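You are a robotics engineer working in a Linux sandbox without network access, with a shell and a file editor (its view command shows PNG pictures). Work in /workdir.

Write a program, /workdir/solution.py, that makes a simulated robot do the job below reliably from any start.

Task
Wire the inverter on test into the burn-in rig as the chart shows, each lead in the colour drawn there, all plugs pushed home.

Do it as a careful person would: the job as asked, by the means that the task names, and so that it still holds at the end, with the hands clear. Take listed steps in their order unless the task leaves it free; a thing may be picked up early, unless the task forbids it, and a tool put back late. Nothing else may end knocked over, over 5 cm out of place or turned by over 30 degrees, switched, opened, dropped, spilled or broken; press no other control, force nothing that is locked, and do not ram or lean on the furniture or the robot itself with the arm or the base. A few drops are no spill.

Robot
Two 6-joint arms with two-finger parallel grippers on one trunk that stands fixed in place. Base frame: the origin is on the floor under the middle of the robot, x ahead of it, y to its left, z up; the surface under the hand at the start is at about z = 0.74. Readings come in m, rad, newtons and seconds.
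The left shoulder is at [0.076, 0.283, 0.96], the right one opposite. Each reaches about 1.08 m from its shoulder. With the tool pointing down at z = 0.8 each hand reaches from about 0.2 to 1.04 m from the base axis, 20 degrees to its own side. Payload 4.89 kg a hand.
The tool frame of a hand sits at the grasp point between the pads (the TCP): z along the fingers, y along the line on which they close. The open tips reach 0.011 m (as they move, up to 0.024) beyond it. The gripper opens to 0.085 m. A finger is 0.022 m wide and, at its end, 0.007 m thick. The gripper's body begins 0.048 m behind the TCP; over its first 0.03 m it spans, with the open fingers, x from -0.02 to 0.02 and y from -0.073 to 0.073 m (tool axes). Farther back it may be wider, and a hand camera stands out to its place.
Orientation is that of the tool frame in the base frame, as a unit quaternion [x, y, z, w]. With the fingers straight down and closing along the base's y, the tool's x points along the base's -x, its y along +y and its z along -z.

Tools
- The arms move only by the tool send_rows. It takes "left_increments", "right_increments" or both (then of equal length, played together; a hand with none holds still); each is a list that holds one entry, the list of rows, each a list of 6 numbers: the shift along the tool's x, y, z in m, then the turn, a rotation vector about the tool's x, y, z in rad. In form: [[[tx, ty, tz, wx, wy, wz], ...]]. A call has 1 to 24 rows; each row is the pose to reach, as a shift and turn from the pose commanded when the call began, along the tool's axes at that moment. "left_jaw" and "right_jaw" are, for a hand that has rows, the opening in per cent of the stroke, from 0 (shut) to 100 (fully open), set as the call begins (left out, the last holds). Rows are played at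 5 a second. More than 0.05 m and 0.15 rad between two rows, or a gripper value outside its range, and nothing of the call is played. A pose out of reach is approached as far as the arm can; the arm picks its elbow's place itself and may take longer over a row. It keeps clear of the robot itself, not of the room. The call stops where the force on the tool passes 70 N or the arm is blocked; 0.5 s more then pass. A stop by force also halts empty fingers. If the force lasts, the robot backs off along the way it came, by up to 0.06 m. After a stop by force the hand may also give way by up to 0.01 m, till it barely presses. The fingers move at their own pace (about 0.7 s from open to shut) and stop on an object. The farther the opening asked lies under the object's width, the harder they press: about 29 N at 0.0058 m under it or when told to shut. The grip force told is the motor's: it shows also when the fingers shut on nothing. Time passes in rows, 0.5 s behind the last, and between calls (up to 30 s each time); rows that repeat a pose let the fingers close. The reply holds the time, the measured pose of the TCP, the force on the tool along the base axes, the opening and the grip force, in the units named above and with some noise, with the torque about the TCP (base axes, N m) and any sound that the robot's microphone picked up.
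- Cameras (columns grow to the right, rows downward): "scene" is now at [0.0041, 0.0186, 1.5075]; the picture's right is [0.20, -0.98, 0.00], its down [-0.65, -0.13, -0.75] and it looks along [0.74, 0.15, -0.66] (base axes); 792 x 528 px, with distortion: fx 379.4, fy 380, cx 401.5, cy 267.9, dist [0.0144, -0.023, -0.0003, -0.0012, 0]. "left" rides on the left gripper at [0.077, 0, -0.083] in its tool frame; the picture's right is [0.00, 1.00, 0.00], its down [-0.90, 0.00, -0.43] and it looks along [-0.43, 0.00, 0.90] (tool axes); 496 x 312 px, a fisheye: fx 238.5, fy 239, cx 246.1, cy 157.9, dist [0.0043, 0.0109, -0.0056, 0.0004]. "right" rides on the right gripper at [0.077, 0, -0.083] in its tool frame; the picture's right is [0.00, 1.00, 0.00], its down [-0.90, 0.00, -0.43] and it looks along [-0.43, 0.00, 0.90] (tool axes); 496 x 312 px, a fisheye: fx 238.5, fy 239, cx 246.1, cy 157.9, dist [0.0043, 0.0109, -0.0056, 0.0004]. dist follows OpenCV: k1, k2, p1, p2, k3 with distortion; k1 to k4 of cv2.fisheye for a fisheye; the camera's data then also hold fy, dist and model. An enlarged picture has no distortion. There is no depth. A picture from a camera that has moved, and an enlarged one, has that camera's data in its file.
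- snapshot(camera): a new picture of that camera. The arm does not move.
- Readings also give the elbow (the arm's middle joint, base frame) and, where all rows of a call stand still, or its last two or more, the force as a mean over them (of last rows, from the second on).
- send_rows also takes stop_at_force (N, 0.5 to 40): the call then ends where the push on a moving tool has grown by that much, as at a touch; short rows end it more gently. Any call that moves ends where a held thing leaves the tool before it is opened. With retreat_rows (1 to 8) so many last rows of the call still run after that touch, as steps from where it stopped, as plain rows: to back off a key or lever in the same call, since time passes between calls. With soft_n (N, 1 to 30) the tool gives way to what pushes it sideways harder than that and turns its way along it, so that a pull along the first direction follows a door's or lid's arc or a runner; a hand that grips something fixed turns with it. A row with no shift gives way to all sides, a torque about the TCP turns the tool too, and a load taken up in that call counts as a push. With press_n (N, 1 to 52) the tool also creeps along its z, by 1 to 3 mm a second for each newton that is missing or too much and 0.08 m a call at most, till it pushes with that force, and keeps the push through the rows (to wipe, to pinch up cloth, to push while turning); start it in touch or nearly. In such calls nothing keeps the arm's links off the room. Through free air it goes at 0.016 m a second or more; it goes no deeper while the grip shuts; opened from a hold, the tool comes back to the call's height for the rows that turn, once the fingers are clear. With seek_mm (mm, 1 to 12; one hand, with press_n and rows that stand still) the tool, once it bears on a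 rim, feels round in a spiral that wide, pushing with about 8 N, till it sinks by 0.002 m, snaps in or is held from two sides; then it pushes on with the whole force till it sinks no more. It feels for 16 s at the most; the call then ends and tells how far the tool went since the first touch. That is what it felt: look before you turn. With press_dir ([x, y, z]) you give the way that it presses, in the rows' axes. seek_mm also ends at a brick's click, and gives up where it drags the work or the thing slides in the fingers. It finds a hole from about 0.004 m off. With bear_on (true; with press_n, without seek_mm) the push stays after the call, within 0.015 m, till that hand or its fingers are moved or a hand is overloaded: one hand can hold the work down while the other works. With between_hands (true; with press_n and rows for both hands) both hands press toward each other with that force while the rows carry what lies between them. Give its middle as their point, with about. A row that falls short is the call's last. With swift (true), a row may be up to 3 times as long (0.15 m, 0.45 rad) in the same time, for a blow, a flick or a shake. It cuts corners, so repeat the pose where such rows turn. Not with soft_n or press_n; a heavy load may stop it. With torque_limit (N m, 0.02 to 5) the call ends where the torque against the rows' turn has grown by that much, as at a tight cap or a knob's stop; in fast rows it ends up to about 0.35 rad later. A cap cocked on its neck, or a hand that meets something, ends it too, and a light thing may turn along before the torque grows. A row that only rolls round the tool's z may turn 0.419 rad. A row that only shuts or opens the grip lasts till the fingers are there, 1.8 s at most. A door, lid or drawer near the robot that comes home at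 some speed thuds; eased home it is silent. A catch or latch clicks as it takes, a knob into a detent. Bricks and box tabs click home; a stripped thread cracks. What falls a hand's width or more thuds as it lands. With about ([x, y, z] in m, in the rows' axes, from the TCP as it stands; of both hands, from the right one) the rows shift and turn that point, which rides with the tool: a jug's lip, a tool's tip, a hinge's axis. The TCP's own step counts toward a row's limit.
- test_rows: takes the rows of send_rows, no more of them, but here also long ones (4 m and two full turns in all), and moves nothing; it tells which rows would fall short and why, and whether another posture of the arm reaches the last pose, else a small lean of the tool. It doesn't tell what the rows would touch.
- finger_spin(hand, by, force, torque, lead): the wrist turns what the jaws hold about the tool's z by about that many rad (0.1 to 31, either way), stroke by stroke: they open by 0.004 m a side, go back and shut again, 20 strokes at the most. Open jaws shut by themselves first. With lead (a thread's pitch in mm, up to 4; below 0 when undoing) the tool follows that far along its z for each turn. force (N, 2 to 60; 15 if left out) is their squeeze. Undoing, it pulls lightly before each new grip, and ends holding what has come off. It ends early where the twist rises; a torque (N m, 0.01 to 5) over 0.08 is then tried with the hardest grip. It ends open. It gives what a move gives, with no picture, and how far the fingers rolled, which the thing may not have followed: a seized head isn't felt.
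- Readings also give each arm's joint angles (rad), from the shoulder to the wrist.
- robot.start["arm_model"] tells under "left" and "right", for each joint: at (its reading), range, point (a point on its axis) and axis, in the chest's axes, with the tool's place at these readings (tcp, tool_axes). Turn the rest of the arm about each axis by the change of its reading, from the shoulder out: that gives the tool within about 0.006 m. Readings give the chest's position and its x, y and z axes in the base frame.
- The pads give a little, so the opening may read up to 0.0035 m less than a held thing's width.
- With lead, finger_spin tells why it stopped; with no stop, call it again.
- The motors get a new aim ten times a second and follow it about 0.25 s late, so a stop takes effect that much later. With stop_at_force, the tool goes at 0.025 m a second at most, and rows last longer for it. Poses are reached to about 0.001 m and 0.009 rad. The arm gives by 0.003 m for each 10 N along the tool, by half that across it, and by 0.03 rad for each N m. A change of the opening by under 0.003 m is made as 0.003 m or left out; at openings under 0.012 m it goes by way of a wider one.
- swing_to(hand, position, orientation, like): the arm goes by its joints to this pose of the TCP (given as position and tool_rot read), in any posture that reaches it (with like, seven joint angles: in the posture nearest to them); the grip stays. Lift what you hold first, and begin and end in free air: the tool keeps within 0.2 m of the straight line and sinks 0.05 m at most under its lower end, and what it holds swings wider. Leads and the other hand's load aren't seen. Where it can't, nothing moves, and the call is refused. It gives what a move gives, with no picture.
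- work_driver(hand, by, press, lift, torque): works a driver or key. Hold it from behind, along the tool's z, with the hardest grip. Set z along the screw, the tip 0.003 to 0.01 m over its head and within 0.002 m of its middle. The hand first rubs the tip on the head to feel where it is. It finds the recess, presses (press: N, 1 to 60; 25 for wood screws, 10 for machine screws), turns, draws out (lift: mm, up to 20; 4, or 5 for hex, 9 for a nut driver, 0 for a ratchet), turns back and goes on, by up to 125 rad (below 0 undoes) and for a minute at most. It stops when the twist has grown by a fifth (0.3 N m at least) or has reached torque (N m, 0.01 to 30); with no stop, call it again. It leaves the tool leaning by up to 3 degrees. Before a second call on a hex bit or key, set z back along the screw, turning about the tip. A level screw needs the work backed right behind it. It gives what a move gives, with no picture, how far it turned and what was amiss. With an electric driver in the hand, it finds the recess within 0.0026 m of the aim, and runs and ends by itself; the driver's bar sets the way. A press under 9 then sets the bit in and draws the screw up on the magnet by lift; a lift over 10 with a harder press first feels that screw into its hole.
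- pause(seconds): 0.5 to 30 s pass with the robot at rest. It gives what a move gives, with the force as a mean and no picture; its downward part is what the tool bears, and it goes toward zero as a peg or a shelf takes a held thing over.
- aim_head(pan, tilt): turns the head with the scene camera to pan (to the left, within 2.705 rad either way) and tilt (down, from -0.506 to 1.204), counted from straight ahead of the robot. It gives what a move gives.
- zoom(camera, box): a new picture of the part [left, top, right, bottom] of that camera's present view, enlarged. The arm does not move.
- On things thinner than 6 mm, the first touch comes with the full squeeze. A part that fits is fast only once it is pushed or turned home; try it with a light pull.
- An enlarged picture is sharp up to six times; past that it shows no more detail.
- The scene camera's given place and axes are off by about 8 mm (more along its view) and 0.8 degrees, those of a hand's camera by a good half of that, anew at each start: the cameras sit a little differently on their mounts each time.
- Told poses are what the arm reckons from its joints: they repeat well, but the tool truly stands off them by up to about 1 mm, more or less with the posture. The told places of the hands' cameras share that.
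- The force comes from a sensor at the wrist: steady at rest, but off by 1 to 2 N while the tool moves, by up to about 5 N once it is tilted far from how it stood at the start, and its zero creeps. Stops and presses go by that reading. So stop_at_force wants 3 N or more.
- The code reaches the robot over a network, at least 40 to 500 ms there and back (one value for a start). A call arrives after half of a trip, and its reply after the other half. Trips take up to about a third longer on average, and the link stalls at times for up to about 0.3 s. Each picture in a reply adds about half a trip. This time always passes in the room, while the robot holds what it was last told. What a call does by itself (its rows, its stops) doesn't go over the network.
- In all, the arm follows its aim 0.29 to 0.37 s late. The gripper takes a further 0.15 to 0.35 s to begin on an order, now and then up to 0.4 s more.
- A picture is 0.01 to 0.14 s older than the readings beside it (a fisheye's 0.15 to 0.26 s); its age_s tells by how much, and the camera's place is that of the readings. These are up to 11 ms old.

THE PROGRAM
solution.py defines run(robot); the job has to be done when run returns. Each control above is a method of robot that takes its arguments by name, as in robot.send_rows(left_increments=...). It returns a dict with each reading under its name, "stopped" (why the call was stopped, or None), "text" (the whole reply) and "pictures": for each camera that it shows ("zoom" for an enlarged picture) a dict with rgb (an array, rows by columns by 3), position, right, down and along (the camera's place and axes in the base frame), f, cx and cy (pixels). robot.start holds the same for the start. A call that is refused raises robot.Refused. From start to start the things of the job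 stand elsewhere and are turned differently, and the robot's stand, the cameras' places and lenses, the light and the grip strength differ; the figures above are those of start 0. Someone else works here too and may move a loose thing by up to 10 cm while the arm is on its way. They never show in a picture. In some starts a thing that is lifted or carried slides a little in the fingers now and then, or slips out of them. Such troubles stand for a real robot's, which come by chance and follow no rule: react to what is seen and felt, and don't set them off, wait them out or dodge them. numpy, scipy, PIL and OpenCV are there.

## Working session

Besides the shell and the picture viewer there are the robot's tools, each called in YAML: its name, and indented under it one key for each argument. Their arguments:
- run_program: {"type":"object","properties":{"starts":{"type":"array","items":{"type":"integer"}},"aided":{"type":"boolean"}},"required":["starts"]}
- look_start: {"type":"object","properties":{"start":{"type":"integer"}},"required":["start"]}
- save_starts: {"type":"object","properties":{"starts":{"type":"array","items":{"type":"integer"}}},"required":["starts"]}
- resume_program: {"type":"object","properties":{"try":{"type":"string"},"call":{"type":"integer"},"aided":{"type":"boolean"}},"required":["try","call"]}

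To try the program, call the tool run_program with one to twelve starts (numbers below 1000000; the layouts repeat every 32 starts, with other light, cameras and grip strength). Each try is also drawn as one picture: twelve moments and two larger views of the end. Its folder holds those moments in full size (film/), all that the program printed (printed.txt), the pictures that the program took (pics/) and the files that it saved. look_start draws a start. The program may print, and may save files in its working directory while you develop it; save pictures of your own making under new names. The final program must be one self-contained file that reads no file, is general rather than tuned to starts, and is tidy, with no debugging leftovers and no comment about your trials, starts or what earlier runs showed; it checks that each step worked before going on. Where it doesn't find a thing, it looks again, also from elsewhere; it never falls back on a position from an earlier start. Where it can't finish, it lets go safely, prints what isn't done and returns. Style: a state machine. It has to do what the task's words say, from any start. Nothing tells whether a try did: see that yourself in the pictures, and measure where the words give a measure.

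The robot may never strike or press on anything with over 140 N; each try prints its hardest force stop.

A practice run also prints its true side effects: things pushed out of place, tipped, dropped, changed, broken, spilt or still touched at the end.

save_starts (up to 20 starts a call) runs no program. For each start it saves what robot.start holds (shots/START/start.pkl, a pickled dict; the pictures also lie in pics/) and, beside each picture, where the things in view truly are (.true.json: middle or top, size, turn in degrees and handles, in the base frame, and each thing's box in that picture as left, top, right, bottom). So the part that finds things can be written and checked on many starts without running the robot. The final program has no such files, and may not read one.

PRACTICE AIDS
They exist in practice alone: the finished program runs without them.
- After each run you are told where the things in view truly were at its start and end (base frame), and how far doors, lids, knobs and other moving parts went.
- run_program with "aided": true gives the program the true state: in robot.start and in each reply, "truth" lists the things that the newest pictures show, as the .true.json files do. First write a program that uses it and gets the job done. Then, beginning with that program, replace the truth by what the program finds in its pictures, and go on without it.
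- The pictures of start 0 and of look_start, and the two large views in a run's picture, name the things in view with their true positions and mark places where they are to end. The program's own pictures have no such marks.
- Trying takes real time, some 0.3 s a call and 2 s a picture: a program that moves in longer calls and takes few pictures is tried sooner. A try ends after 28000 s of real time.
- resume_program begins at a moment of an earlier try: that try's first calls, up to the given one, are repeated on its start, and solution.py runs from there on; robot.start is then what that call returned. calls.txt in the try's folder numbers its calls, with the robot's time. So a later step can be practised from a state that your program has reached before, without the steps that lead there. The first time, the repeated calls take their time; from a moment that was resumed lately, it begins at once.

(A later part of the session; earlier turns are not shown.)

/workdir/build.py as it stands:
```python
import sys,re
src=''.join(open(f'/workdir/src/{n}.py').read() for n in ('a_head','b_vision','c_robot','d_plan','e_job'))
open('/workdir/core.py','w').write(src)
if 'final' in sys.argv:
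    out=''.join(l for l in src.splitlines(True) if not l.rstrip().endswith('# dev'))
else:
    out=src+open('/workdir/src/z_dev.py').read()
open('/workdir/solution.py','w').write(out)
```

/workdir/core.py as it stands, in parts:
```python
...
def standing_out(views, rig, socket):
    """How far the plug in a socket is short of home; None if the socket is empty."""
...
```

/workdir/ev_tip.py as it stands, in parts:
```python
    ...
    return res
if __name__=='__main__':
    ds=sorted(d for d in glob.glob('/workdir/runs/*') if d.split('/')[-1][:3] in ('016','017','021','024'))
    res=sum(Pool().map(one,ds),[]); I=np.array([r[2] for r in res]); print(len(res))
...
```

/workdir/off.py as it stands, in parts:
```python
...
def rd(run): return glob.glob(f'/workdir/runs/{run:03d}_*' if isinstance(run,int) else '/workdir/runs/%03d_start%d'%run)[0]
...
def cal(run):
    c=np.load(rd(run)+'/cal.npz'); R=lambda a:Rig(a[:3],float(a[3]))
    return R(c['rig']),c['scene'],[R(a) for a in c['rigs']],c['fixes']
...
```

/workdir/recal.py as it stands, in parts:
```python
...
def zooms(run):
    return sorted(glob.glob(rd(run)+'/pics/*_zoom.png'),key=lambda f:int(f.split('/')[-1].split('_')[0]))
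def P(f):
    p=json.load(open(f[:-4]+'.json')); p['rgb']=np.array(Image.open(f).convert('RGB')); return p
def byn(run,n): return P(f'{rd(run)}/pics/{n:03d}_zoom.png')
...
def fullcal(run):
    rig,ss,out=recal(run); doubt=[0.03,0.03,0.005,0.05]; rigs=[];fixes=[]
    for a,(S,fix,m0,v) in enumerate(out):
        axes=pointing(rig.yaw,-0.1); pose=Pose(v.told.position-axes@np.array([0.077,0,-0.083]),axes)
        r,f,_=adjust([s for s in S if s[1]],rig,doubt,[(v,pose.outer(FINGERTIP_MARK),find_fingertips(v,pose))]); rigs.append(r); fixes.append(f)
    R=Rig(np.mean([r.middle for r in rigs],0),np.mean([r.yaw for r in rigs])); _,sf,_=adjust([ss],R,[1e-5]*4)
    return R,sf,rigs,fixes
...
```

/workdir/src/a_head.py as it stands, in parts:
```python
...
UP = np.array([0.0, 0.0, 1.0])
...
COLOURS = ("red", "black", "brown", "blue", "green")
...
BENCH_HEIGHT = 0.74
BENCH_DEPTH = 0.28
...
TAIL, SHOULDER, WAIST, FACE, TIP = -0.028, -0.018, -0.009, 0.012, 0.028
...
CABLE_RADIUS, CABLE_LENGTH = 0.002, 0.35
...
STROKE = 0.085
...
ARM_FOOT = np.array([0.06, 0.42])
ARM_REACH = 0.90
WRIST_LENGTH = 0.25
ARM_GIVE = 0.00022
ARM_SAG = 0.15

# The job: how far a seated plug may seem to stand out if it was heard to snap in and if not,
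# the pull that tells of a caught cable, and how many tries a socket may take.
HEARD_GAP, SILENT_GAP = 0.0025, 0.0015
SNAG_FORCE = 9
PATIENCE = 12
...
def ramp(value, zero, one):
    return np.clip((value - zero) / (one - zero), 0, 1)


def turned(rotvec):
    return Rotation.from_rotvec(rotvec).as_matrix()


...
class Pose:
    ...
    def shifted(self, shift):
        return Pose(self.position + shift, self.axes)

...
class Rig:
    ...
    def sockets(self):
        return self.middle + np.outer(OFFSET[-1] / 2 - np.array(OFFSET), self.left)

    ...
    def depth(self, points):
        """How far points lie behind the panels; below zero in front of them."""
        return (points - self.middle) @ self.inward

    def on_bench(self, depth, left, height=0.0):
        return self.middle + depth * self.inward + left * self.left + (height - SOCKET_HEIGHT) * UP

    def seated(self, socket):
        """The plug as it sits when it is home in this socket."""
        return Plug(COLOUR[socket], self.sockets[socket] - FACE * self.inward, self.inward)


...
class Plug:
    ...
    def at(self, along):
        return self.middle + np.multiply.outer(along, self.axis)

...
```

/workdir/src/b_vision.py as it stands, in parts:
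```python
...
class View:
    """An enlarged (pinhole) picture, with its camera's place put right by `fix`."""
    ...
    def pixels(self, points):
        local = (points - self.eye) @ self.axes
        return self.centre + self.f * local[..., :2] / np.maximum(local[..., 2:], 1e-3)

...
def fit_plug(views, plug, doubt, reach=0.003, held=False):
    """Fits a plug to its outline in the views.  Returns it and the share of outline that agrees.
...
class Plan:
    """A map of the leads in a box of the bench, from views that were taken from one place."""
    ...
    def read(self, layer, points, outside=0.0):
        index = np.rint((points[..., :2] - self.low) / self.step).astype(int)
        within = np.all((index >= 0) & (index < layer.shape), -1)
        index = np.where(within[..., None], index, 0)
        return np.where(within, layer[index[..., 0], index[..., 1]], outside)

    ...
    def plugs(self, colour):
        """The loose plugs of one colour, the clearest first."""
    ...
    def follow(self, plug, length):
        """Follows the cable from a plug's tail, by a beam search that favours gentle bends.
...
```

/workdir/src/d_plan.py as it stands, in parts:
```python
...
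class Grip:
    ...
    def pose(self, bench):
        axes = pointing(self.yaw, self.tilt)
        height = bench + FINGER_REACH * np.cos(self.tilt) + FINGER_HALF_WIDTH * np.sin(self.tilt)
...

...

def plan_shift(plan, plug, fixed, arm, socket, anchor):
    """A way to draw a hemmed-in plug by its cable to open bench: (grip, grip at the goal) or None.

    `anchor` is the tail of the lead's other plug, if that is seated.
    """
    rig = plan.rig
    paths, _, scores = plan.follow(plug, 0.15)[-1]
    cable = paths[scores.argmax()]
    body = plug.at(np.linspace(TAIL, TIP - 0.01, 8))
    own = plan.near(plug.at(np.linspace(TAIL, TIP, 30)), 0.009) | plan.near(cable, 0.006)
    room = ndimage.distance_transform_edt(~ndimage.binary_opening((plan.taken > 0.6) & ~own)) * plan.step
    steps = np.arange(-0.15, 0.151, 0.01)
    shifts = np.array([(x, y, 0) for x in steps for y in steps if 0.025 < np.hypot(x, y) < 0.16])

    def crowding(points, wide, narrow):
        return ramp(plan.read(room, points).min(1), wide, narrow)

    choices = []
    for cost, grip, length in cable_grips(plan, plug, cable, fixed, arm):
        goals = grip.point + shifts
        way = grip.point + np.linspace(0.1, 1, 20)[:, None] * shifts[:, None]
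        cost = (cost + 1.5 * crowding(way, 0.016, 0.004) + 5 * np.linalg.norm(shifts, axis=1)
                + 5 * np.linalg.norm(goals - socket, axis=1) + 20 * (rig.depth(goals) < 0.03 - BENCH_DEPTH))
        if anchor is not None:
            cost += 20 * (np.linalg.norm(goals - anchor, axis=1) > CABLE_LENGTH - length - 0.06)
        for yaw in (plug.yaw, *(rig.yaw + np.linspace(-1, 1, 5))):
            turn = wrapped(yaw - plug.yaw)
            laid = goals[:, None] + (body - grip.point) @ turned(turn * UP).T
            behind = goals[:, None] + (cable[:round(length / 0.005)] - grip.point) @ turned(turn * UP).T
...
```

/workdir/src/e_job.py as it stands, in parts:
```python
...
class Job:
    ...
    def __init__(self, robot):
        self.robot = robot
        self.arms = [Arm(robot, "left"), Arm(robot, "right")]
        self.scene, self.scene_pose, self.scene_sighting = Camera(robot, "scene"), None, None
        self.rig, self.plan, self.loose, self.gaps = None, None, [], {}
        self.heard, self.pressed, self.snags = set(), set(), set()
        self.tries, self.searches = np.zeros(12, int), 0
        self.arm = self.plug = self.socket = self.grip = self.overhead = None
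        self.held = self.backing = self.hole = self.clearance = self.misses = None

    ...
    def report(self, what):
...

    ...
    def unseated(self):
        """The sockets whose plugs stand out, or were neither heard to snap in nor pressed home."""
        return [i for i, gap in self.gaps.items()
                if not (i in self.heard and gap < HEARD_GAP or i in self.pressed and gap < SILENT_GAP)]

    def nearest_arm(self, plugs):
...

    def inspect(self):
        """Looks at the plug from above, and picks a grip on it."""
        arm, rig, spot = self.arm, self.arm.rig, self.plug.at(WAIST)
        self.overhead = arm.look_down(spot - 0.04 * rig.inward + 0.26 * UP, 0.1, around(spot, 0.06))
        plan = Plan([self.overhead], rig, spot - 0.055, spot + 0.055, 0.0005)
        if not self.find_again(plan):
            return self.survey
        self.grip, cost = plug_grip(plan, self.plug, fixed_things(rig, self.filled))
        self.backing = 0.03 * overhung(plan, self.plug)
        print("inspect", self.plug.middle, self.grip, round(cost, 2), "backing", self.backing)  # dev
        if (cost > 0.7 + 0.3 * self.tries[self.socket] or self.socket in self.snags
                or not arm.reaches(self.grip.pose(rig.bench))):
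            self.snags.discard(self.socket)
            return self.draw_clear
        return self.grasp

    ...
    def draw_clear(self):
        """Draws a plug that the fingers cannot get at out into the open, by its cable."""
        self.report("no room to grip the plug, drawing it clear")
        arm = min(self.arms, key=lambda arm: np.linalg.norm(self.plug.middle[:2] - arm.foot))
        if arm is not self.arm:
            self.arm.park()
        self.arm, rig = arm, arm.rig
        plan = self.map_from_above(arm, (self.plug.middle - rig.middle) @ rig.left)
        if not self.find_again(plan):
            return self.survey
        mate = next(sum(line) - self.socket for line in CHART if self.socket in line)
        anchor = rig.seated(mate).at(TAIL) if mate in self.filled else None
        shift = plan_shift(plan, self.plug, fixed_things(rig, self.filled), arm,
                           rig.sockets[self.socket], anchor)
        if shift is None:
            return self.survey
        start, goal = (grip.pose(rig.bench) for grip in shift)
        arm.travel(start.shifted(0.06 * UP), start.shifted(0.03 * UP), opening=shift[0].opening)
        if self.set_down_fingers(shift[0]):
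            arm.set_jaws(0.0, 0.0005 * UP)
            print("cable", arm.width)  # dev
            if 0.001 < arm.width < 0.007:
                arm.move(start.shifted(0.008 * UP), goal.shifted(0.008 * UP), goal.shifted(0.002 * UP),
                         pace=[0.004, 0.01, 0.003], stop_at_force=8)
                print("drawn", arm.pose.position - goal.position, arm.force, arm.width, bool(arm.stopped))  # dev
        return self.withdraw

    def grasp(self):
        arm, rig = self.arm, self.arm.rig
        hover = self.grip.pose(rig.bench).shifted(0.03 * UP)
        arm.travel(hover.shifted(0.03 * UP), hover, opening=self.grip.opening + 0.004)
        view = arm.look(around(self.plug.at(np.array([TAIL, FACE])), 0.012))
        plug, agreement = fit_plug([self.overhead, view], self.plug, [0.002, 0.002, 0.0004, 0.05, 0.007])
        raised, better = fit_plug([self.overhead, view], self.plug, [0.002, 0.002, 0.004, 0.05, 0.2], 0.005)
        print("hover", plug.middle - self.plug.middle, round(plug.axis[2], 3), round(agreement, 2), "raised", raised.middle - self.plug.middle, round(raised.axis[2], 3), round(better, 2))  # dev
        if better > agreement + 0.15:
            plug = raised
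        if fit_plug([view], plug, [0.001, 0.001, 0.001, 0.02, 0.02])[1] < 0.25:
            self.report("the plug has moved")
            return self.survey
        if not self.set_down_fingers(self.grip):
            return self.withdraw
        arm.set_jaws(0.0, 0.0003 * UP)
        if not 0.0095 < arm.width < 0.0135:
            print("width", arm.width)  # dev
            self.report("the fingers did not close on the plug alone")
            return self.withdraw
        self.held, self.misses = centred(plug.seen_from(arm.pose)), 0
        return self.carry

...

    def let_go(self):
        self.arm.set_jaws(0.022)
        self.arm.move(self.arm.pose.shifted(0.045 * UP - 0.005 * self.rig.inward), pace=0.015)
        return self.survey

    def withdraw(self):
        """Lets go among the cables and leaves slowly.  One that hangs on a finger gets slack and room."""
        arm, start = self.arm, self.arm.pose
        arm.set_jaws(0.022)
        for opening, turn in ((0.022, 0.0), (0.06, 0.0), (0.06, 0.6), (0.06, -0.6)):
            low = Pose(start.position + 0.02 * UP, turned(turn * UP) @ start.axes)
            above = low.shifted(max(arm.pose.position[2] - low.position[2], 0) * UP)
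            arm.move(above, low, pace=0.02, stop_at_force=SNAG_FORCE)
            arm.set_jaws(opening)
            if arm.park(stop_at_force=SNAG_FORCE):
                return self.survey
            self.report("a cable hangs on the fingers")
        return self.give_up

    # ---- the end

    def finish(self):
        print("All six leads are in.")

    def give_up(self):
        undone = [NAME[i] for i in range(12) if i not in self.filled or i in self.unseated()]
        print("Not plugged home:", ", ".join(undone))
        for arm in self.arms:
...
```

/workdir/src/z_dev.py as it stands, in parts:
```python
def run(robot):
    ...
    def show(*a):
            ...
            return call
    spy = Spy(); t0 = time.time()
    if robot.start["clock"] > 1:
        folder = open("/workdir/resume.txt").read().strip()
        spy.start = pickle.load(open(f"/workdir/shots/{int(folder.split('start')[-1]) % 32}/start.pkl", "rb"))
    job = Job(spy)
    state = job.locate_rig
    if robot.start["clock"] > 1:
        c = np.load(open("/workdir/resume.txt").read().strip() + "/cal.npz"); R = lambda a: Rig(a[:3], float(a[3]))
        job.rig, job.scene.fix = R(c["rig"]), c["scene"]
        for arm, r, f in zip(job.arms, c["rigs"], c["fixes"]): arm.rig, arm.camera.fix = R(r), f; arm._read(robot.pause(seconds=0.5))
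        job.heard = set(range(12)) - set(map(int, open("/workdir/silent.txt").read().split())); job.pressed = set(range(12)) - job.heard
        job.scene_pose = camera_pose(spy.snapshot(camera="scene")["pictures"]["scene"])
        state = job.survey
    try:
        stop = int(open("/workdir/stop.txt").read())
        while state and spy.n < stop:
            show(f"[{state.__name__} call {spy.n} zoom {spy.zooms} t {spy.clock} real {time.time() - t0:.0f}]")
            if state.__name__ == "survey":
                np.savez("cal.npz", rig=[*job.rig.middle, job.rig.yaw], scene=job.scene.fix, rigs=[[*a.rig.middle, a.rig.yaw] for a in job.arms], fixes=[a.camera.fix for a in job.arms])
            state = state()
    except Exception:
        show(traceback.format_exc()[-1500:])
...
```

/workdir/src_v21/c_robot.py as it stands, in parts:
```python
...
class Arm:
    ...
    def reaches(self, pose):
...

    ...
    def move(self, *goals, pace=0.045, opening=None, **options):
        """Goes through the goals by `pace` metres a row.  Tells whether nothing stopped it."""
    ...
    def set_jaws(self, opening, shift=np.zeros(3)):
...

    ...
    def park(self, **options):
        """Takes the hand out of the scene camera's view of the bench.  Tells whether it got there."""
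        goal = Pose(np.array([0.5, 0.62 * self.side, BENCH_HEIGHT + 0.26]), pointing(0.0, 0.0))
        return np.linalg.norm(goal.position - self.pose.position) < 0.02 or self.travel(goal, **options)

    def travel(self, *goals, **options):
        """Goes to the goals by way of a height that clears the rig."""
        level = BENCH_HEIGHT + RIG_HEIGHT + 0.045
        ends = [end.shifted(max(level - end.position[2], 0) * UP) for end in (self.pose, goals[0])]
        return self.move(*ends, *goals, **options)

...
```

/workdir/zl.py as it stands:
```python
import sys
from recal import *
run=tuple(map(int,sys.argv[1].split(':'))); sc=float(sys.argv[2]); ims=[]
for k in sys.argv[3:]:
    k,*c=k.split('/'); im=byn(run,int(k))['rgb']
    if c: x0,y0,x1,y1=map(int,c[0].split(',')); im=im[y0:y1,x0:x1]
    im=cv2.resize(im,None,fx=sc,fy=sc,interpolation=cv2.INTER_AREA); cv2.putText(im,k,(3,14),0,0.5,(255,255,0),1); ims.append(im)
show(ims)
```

View /workdir/v/a.png

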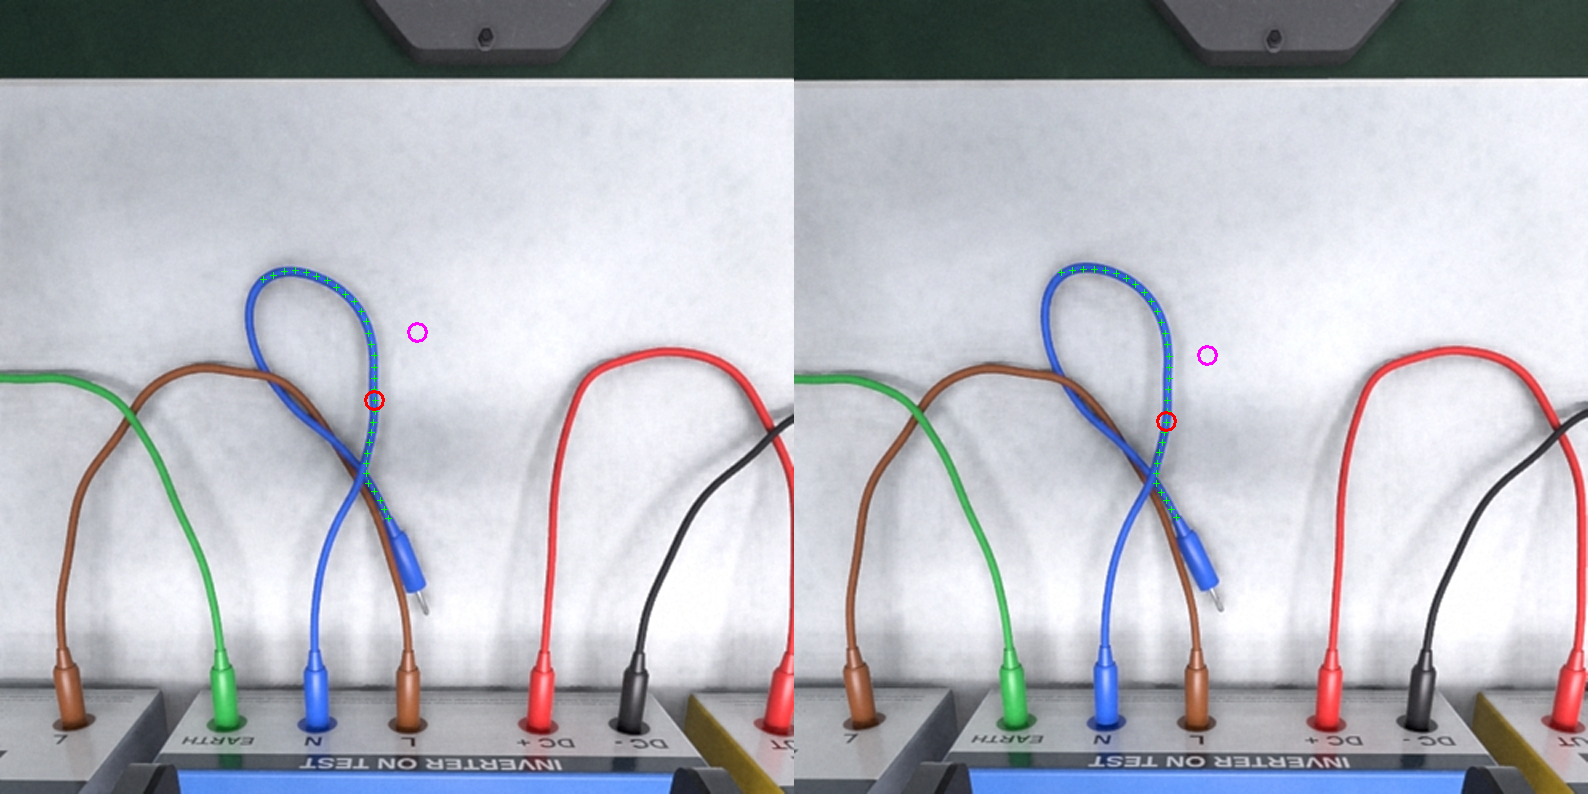

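```bash
cd /workdir && cat > t35b.py <<'E'
from recal import *
core.print=lambda *a:None
run=(24,35); R,sf,rigs,fixes=fullcal(run)
for n in (331,362,388,407,425,443,461,479,497,515,532,550,568,586,604):
    views=[View(byn(run,n+j),sf) for j in range(3)]; g=standing_out(views,R,7); print(n,None if g is None else round(1e3*g,1),end='; ')
E
python t35b.py; ls runs/024_start34/film; python zl.py 24:34 0.7 411 416 419 426 441 443
```

```text
331 None; 362 None; 388 0.6; 407 1.0; 425 1.1; 443 1.2; 461 1.2; 479 1.4; 497 1.4; 515 1.6; 532 1.7; 550 1.8; 568 1.9; 586 2.0; 604 2.1; 00_0s.png
01_30s.png
02_52s.png
03_89s.png
04_117s.png
05_169s.png
06_212s.png
07_310s.png
08_384s.png
09_530s.png
10_621s.png
11_690s.png
```

View /workdir/v/a.png

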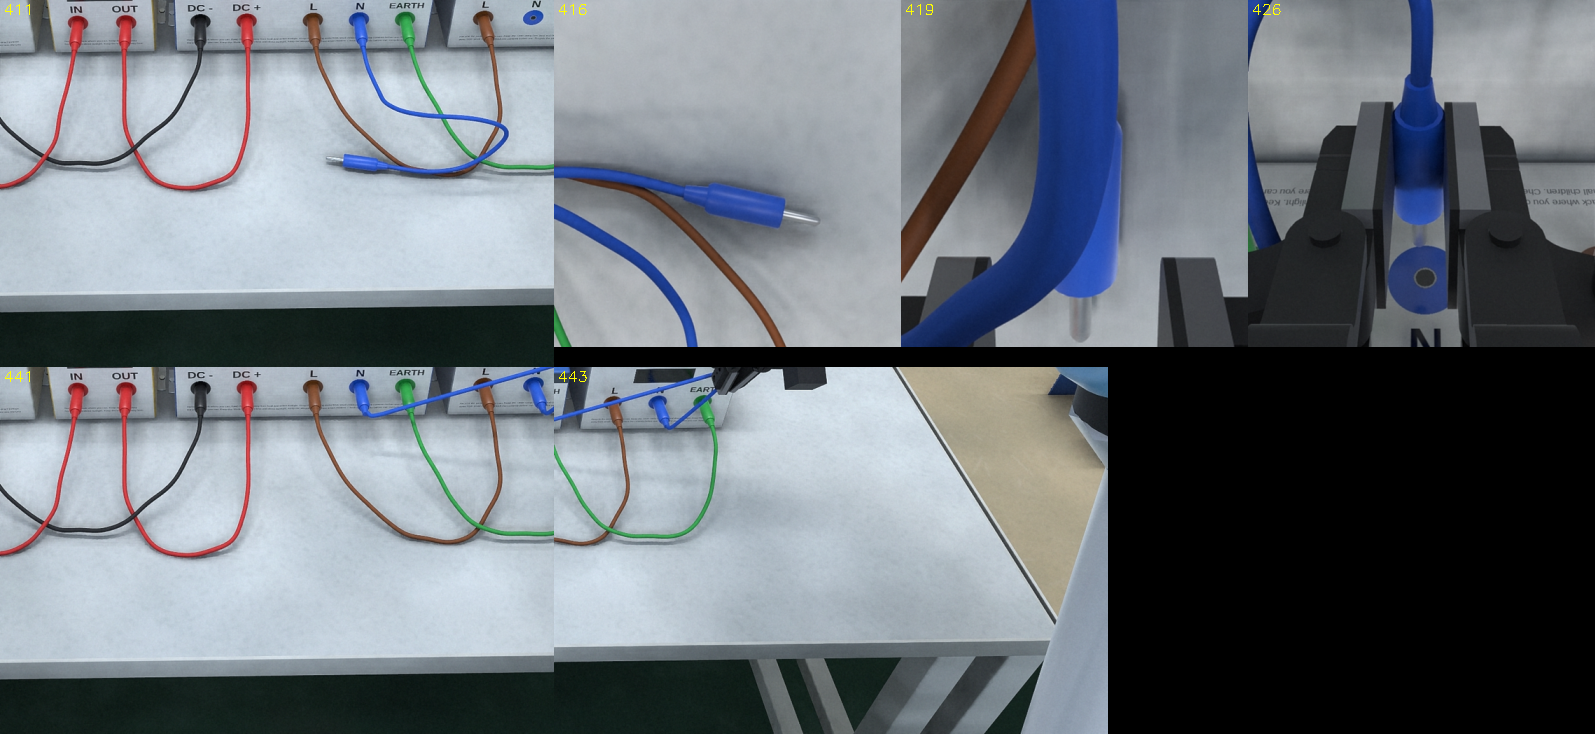

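```bash
cd /workdir && python - <<'E'
def sub(f,a,b):
    s=open(f).read(); assert s.count(a)==1,(f,a,s.count(a)); open(f,'w').write(s.replace(a,b))
sub('src/a_head.py','''# The job: how far a seated plug may seem to stand out if it was heard to snap in and if not,
# the pull that tells of a caught cable, and how many tries a socket may take.
HEARD_GAP, SILENT_GAP = 0.0025, 0.0015
''','''# The job: how far a seated plug may seem to stand out (more if it has snapped in and a further
# press did not move it), the pull that tells of a caught cable, and how many tries a socket may take.
HOME_GAP, PROVEN_GAP = 0.0015, 0.0025
''')
sub('src/a_head.py','ARM_REACH = 0.90\n','ARM_REACH = 0.90\nPARK_HEIGHT = BENCH_HEIGHT + 0.26\n')
f='src/c_robot.py'
sub(f,'np.array([0.5, 0.62 * self.side, BENCH_HEIGHT + 0.26])','np.array([0.5, 0.62 * self.side, PARK_HEIGHT])')
sub(f,'''    def travel(self, *goals, **options):''','''    def leave(self):
        """Rises out of the cables' reach and parks, slowly.  Tells whether nothing held it back."""
        above = self.pose.shifted((PARK_HEIGHT - self.pose.position[2]) * UP - 0.05 * self.rig.inward)
        return self.move(above, stop_at_force=SNAG_FORCE) and self.park(stop_at_force=SNAG_FORCE)

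    def travel(self, *goals, **options):''')
f='src/d_plan.py'
sub(f,'''def plan_shift(plan, plug, fixed, arm, socket, anchor):
    """A way to draw a hemmed-in plug by its cable to open bench: (grip, grip at the goal) or None.

    `anchor` is the tail of the lead's other plug, if that is seated.
    """
    rig = plan.rig
    paths, _, scores = plan.follow(plug, 0.15)[-1]
    cable = paths[scores.argmax()]
''','''def plan_shift(plan, plug, fixed, arm, socket, anchor, vain):
    """A way to draw a hemmed-in plug by its cable to open bench: (grip, grip at the goal) or None.

    `anchor` is the tail of the lead's other plug, if that is seated.  `vain` are the points
    at which the cable has been drawn without moving the plug.
    """
    rig = plan.rig
    paths, _, scores = plan.follow(plug, CABLE_LENGTH)[-1]
    cable = paths[scores.argmax(), :30]
''')
sub(f,'''    shifts = np.array([(x, y, 0) for x in steps for y in steps if 0.025 < np.hypot(x, y) < 0.16])
''','''    least = 0.025 + 0.02 * min(len(vain), 3)
    shifts = np.array([(x, y, 0) for x in steps for y in steps if least < np.hypot(x, y) < 0.16])
''')
sub(f,'''        goals = grip.point + shifts
''','''        cost += sum(3 * ramp(np.linalg.norm(grip.point - point), 0.06, 0.02) for point in vain)
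        goals = grip.point + shifts
''')
f='src/e_job.py'
sub(f,'''        self.heard, self.pressed, self.snags = set(), set(), set()
''','''        self.heard, self.pressed, self.snags, self.draws = set(), set(), set(), []
''')
sub(f,'''        return [i for i, gap in self.gaps.items()
                if not (i in self.heard and gap < HEARD_GAP or i in self.pressed and gap < SILENT_GAP)]
''','''        return [i for i, gap in self.gaps.items() if i not in self.heard | self.pressed
                or gap > (PROVEN_GAP if i in self.heard & self.pressed else HOME_GAP)]
''')
sub(f,'''    def inspect(self):
''','''    def vain_draws(self):
        """The points at which a cable was drawn while the chosen plug lay where it still does."""
        return [point for middle, point in self.draws if np.linalg.norm(middle - self.plug.middle) < 0.012]

    def inspect(self):
''')
sub(f,'''        if (cost > 0.7 + 0.3 * self.tries[self.socket] or self.socket in self.snags
                or not arm.reaches(self.grip.pose(rig.bench))):
''','''        bearable = 0.7 + 0.3 * self.tries[self.socket] + 2 * len(self.vain_draws())
        if cost > bearable or self.socket in self.snags or not arm.reaches(self.grip.pose(rig.bench)):
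''')
sub(f,'''                           rig.sockets[self.socket], anchor)
        if shift is None:
            return self.survey
''','''                           rig.sockets[self.socket], anchor, self.vain_draws())
        self.draws.append((self.plug.middle, shift[0].point if shift else self.plug.middle))
        if shift is None:
            return self.survey
''')
sub(f,'''            self.report("the plug has moved")
            return self.survey
''','''            self.report("the plug has moved")
            return self.withdraw
''')
s=open(f).read(); a=s.index('    def let_go(self):'); b=s.index('    # ---- the end')
s=s[:a]+'''    def let_go(self):
        """Opens the fingers at a socket and lifts them off the plug."""
        self.arm.set_jaws(0.022)
        self.arm.move(self.arm.pose.shifted(0.045 * UP - 0.005 * self.rig.inward), pace=0.015)
        return self.withdraw

    def withdraw(self):
        """Lets go and leaves.  A cable that hangs on the hand gets slack and room to fall off."""
        arm, start = self.arm, self.arm.pose
        arm.set_jaws(0.022)
        arm.move(start.shifted(0.02 * UP), pace=0.01, stop_at_force=SNAG_FORCE)
        if arm.leave():
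            return self.survey
        spot = start.position + 0.02 * UP - max(self.rig.depth(start.position) + 0.08, 0) * self.rig.inward
        for opening, turn in ((0.06, 0.0), (0.06, 0.6), (0.06, -0.6), (0.0, 0.0), (STROKE, 0.0)):
            self.report("a cable hangs on the hand")
            low = Pose(spot, turned(turn * UP) @ start.axes)
            above = low.shifted(max(arm.pose.position[2] - spot[2], 0) / 2 * UP)
            arm.move(above, low, pace=0.02, stop_at_force=SNAG_FORCE)
            arm.set_jaws(opening)
            if arm.leave():
                return self.survey
        return self.give_up

'''+s[b:]
open(f,'w').write(s)
E
python build.py; cat > ev_trace.py <<'E'
from recal import *
from multiprocessing import Pool
core.print=lambda *a:None
def one(d):
    run=(int(d.split('/')[-1][:3]),int(d.split('start')[-1])); out=[]
    if run==(24,36): return []
    R,sf,rigs,fixes=fullcal(run); fs=zooms(run)
    for i,f in enumerate(fs[12:],12):
        p=json.load(open(f[:-4]+'.json')); q=json.load(open(fs[i-1][:-4]+'.json'))
        if not (1.05<p['position'][2]<1.3 and 0.97<q['position'][2]<1.05): continue
        if run==(24,35) and len(out)>=4: break
        a=int(p['position'][1]<0); rig=rigs[a]; v=View(P(f),fixes[a]); spot=rig.on_bench(-BENCH_DEPTH/2,(np.array(p['position'])-rig.middle)@rig.left)
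        plan=Plan([v],rig,spot-0.17,spot+0.17,0.001); want=np.array(q['position'])[:2]+[0.045,0]
        ps=[g for c in COLOURS for g in plan.plugs(c)]
        if not ps: continue
        g=min(ps,key=lambda g:np.linalg.norm(g.at(WAIST)[:2]-want)); g,_=fit_plug([v],g,[0.002,0.002,0.0002,0.1,0.005])
        st=plan.follow(g,CABLE_LENGTH); A=st[29][0][st[29][2].argmax()]; B=st[-1][0][st[-1][2].argmax()]
        im=v.rgb.astype(np.uint8).copy()
        for pts,c in ((A,(255,0,255)),(B[:30],(255,255,0)),(B[30:],(0,255,255))):
            for u in np.rint(v.pixels(pts)).astype(int): cv2.circle(im,tuple(u),2 if c[1]==0 else 1,c,-1)
        cv2.putText(im,f'{run} {f.split("/")[-1][:-9]} {g.colour}',(3,14),0,0.5,(255,255,0),1)
        out.append((np.linalg.norm(A[:28]-B[:28],axis=1).max(),im))
    return out
if __name__=='__main__':
    ds=sorted(d for d in glob.glob('/workdir/runs/*') if d.split('/')[-1][:3] in ('016','017','021','024'))
    res=sum(Pool().map(one,ds),[]); res.sort(key=lambda r:-r[0]); print(len(res),[round(float(r[0])*1e3) for r in res[:20]])
    show([cv2.resize(r[1],None,fx=.85,fy=.85,interpolation=cv2.INTER_AREA) for r in res if r[0]>0.007][:8],1700)
E
time python ev_trace.py
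```

```text
71 [114, 56, 54, 53, 52, 1, 1, 1, 1, 1, 1, 1, 1, 0, 0, 0, 0, 0, 0, 0]
real	1m3.339s
user	1m53.459s
sys	0m0.902s
```

View /workdir/v/a.png

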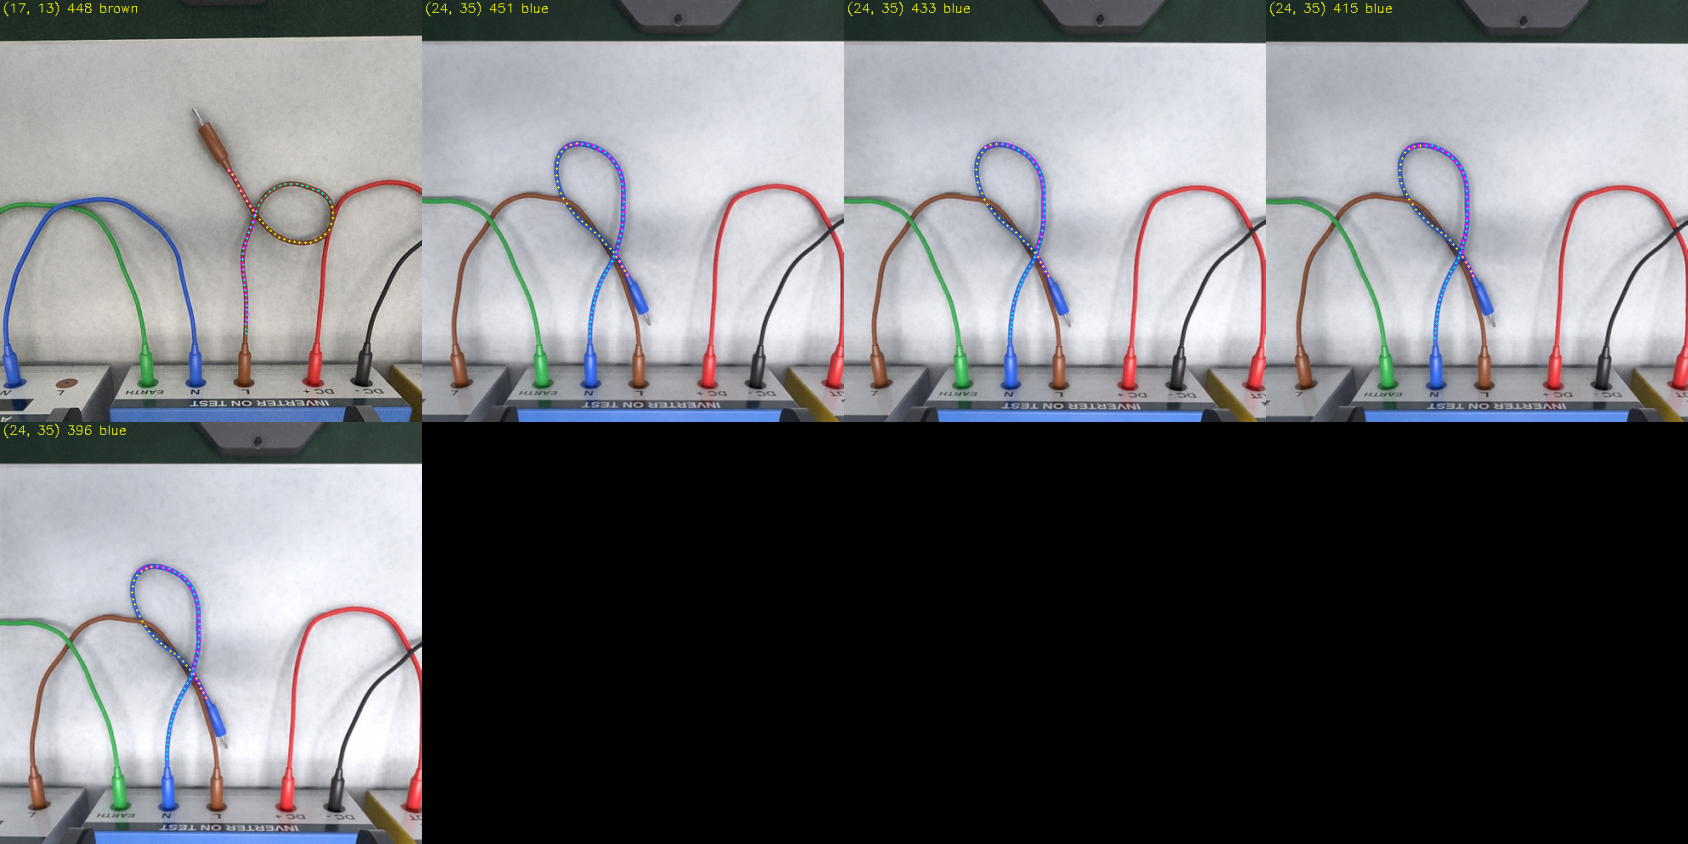

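```bash
cd /workdir && python - <<'E'
from recal import *
for run in ((24,34),(24,35)):
    R,sf,rigs,fixes=fullcal(run)
    np.savez(rd(run)+'/cal.npz',rig=[*R.middle,R.yaw],scene=sf,rigs=[[*r.middle,r.yaw] for r in rigs],fixes=fixes)
def sub(f,a,b):
    s=open(f).read(); assert s.count(a)==1,(f,a,s.count(a)); open(f,'w').write(s.replace(a,b))
sub('src/z_dev.py','        state = job.survey\n','''        first = open("/workdir/first.txt").read().split()
        state = getattr(job, first[0])
        if first[1:]: job.arm, job.socket = job.arms[int(first[1])], int(first[2])
''')
sub('src/z_dev.py','job.pressed = set(range(12)) - job.heard','job.pressed = set(range(12)) - job.heard; job.gaps = {}')
E
echo 5000 > stop.txt; : > silent.txt; echo "let_go 1 10" > first.txt; echo /workdir/runs/024_start34 > resume.txt; python build.py; awk '$4=="zoom"{z++} {print}' runs/024_start35/calls.txt | sed -n 335,356p | tr '\n' ';'
```

```text
335 584.5 s send_rows;336 585.8 s send_rows;337 587.1 s send_rows;338 588.4 s send_rows;339 589.7 s send_rows;340 591.0 s send_rows;341 593.1 s send_rows;342 594.6 s send_rows;343 598.5 s send_rows;344 598.6 s zoom;345 598.8 s zoom;346 599.0 s zoom;347 604.3 s send_rows;348 605.4 s pause;349 605.5 s zoom;350 608.2 s send_rows;351 609.3 s pause;352 609.4 s zoom;353 612.5 s send_rows;354 615.5 s send_rows;355 617.4 s send_rows;356 619.1 s send_rows;
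```

resume_program:
  try: "024_start34"
  call: 387

```text
start 34: the program ran to its end; ended at 721 s after 15 calls; force stops 0; side effects: none; picture: runs/026_start34/film.png
truly, at the start (base frame, m): red test lead middle [0.565, 0.265, 0.743]; red banana plug middle [0.667, 0.317, 0.746], turned -79.0 degrees; red banana plug middle [0.679, 0.254, 0.746], turned -79.0 degrees; black test lead middle [0.619, 0.126, 0.743]; black banana plug middle [0.721, 0.177, 0.746], turned -80.0 degrees; black banana plug middle [0.733, 0.114, 0.746], turned -80.0 degrees; red test lead middle [0.611, -0.011, 0.743]; red banana plug middle [0.718, 0.031, 0.746], turned -85.0 degrees; red banana plug middle [0.724, -0.033, 0.746], turned -85.0 degrees; brown test lead middle [0.616, -0.192, 0.743]; brown banana plug middle [0.733, -0.201, 0.746], turned -118.0 degrees; brown banana plug middle [0.703, -0.257, 0.746], turned -118.0 degrees; blue test lead middle [0.569, -0.105, 0.743]; blue banana plug middle [0.682, -0.085, 0.746], turned -96.0 degrees; blue banana plug middle [0.676, -0.149, 0.746], turned -96.0 degrees; green test lead middle [0.613, -0.371, 0.743]
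truly, at the end (base frame, m): red test lead middle [0.666, 0.204, 0.761]; red banana plug middle [0.771, 0.274, 0.782], turned -90.0 degrees; red banana plug middle [0.771, 0.133, 0.782], turned -90.0 degrees; black test lead middle [0.674, 0.118, 0.763]; black banana plug middle [0.771, 0.224, 0.782], turned -90.0 degrees; black banana plug middle [0.771, 0.011, 0.782], turned -90.0 degrees; red test lead middle [0.664, 0.023, 0.761]; red banana plug middle [0.771, 0.085, 0.782], turned -90.0 degrees; red banana plug middle [0.771, -0.035, 0.782], turned -90.0 degrees; brown test lead middle [0.669, -0.194, 0.762]; brown banana plug middle [0.771, -0.101, 0.782], turned -90.0 degrees; brown banana plug middle [0.771, -0.271, 0.782], turned -90.0 degrees; blue test lead middle [0.749, -0.267, 0.831]; blue banana plug middle [0.771, -0.148, 0.782], turned -89.0 degrees; blue banana plug middle [0.771, -0.321, 0.782], turned -91.0 degrees; green test lead middle [0.668, -0.283, 0.764]
6 694.8 load N: a cable hangs on the hand
13 720.7 All six leads are in.
gaps [0.0, 0.1, 0.2, -0.1, 0.1, 0.2, 0.1, -0.4, 0.3, -0.1, -0.1, 0.6] real 42
```

```bash
cd /workdir && echo "survey" > first.txt; echo /workdir/runs/024_start35 > resume.txt; cut -c1-200 runs/026_start34/log.txt
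```

```text
[let_go call 1 zoom 0 t 0 real 5]
[withdraw call 3 zoom 0 t 688.9 real 12]
load N: a cable hangs on the hand
[survey call 10 zoom 0 t 720.7 real 40]
   seated 8 -0.011 0.0003
filled {0: 0.0, 1: 0.1, 2: 0.2, 3: -0.1, 4: 0.1, 5: 0.2, 6: 0.1, 7: -0.4, 8: 0.3, 9: -0.1, 10: -0.1, 11: 0.6}
[choose call 13 zoom 3 t 720.7 real 42]
[finish call 13 zoom 3 t 720.7 real 42]
All six leads are in.
```

resume_program:
  try: "024_start35"
  call: 343

```text
start 35: the program ran to its end; ended at 731 s after 56 calls; force stops 0; side effects: none; picture: runs/027_start35/film.png
truly, at the start (base frame, m): red test lead middle [0.601, 0.242, 0.743]; red banana plug middle [0.693, 0.31, 0.746], turned -71.0 degrees; red banana plug middle [0.715, 0.25, 0.746], turned -72.0 degrees; black test lead middle [0.546, 0.149, 0.743]; black banana plug middle [0.661, 0.141, 0.746], turned -104.0 degrees; black banana plug middle [0.641, 0.1, 0.746], turned -103.0 degrees; red test lead middle [0.616, -0.004, 0.743]; red banana plug middle [0.714, 0.056, 0.746], turned -75.0 degrees; red banana plug middle [0.731, -0.006, 0.746], turned -75.0 degrees; brown test lead middle [0.558, -0.184, 0.744]; brown banana plug middle [0.669, -0.207, 0.746], turned -117.0 degrees; brown banana plug middle [0.642, -0.263, 0.746], turned -120.0 degrees; blue test lead middle [0.576, -0.107, 0.744]; blue banana plug middle [0.681, -0.059, 0.746], turned -80.0 degrees; blue banana plug middle [0.689, -0.123, 0.746], turned -84.0 degrees; green test lead middle [0.544, -0.398, 0.743]
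truly, at the end (base frame, m): red test lead middle [0.666, 0.204, 0.761]; red banana plug middle [0.771, 0.274, 0.782], turned -90.0 degrees; red banana plug middle [0.771, 0.133, 0.782], turned -90.0 degrees; black test lead middle [0.674, 0.117, 0.763]; black banana plug middle [0.771, 0.224, 0.782], turned -90.0 degrees; black banana plug middle [0.771, 0.011, 0.782], turned -90.0 degrees; red test lead middle [0.664, 0.024, 0.761]; red banana plug middle [0.771, 0.085, 0.782], turned -90.0 degrees; red banana plug middle [0.771, -0.035, 0.782], turned -90.0 degrees; brown test lead middle [0.67, -0.199, 0.761]; brown banana plug middle [0.771, -0.101, 0.782], turned -89.0 degrees; brown banana plug middle [0.771, -0.271, 0.782], turned -90.0 degrees; blue test lead middle [0.671, -0.222, 0.763]; blue banana plug middle [0.771, -0.147, 0.782], turned -90.0 degrees; blue banana plug middle [0.771, -0.321, 0.782], turned -90.0 degrees; green test lead middle [0.67, -0.289, 0.761]
7 606.9 load N: no room to grip the plug, drawing it clear
54 730.5 All six leads are in.
gaps [0.6, 0.4, 0.8, 1.0, 0.3, 0.8, 0.8, 0.8, 0.9, 0.7, 0.6, 0.9] real 202
```

```bash
cd /workdir && grep -v "drive\|links\|loose\|^filled" runs/027_start35/log.txt | cut -c1-200 | head -70
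```

```text
[survey call 1 zoom 0 t 0 real 2]
[choose call 4 zoom 3 t 0 real 5]
== 10 right [ 0.7114 -0.1014  0.7458] 23 [(-2.8, 10)]
[inspect call 4 zoom 3 t 0 real 5]
inspect [ 0.7115 -0.1005  0.746 ] Grip(point=([ 0.7077, -0.1019,  0.746 ]), yaw=0.3806, tilt=0.25, opening=0.022) 7.6 backing 0.03
[draw_clear call 7 zoom 4 t 606.9 real 9]
load N: no room to grip the plug, drawing it clear
shift plan 5.98 Grip(point=([ 0.5994, -0.1758,  0.746 ]), yaw=0.1264, tilt=0.0, opening=0.018) Grip(point=([ 0.5694, -0.1458,  0.746 ]), yaw=0.1264, tilt=0.0, opening=0.018)
touch [0.0001 0.0001 0.0001] True
cable 0.0033
drawn [ 0.0002 -0.0002  0.0024] [ 1.4 -0.2  1.8] 0.0033 False
[withdraw call 14 zoom 5 t 621.7 real 36]
[survey call 18 zoom 5 t 654.7 real 77]
[choose call 21 zoom 8 t 654.7 real 81]
== 10 right [ 0.6591 -0.1829  0.7458] -45 [(-2.8, 10)]
[inspect call 21 zoom 8 t 654.7 real 81]
inspect [ 0.6598 -0.1827  0.746 ] Grip(point=([ 0.6562, -0.177 ,  0.746 ]), yaw=-0.7823, tilt=0.25, opening=0.022) 0.14 backing 0.03
[grasp call 24 zoom 9 t 660.0 real 84]
hover [-0.      0.0001  0.    ] 0.008 0.96 raised [ 0.  0. -0.] 0.023 0.96
touch [-0.     -0.0003  0.0002] True
[carry call 29 zoom 10 t 669.8 real 91]
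[aim call 32 zoom 10 t 685.3 real 146]
held [ 0.4 -0.3 -0. ] [-0.003 -0.004] 0.91 | slid [ 0.2 -0.3 -0. ] [-0.003 -0.007] 0.94
[enter call 34 zoom 11 t 686.4 real 148]
enter 0.0081 [-5.9 -0.2 -1.1] False
[push call 38 zoom 11 t 693.3 real 169]
[let_go call 45 zoom 11 t 702.2 real 182]
[withdraw call 47 zoom 11 t 705.6 real 185]
[survey call 51 zoom 11 t 730.5 real 199]
[choose call 54 zoom 14 t 730.5 real 202]
[finish call 54 zoom 14 t 730.5 real 202]
All six leads are in.
```

```bash
cd /workdir && ls && cat build.py && wc -l src/*.py && python build.py final && wc -l solution.py && awk 'length>110' solution.py | wc -l && grep -n "# dev\|open(\|DEBUG\|np.load\|pickle" solution.py
```

```text
__pycache__
aims.pkl
aims2.pkl
build.py
cal0.pkl
common.py
core.py
dbg.py
dev.py
ev_aim.py
ev_aim2.py
ev_aim3.py
ev_between.py
ev_cost.py
ev_over.py
ev_pin.py
ev_seat.py
ev_tip.py
ev_tip2.py
ev_trace.py
exp1.py
exp2.py
exp3.py
exp_head.py
final_a.py
first.txt
inspects.pkl
mont.py
off.py
pics
recal.py
resume.txt
runs
shots
silent.txt
sol_dev_backup.py
solution.py
src
src_v17
src_v21
start0
stop.txt
t1.py
t10.py
t11.py
t12.py
t13.py
t14.py
t15.py
t2.py
t3.py
t35.py
t35b.py
t36.py
t4.py
t5.py
t6.py
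t7.py
t8.py
t9.py
v
vis.py
zl.py
zs.py
import sys,re
src=''.join(open(f'/workdir/src/{n}.py').read() for n in ('a_head','b_vision','c_robot','d_plan','e_job'))
open('/workdir/core.py','w').write(src)
if 'final' in sys.argv:
    out=''.join(l for l in src.splitlines(True) if not l.rstrip().endswith('# dev'))
else:
    out=src+open('/workdir/src/z_dev.py').read()
open('/workdir/solution.py','w').write(out)
  161 src/a_head.py
  462 src/b_vision.py
  172 src/c_robot.py
  247 src/d_plan.py
  451 src/e_job.py
   50 src/z_dev.py
 1543 total
1469 solution.py
0
```

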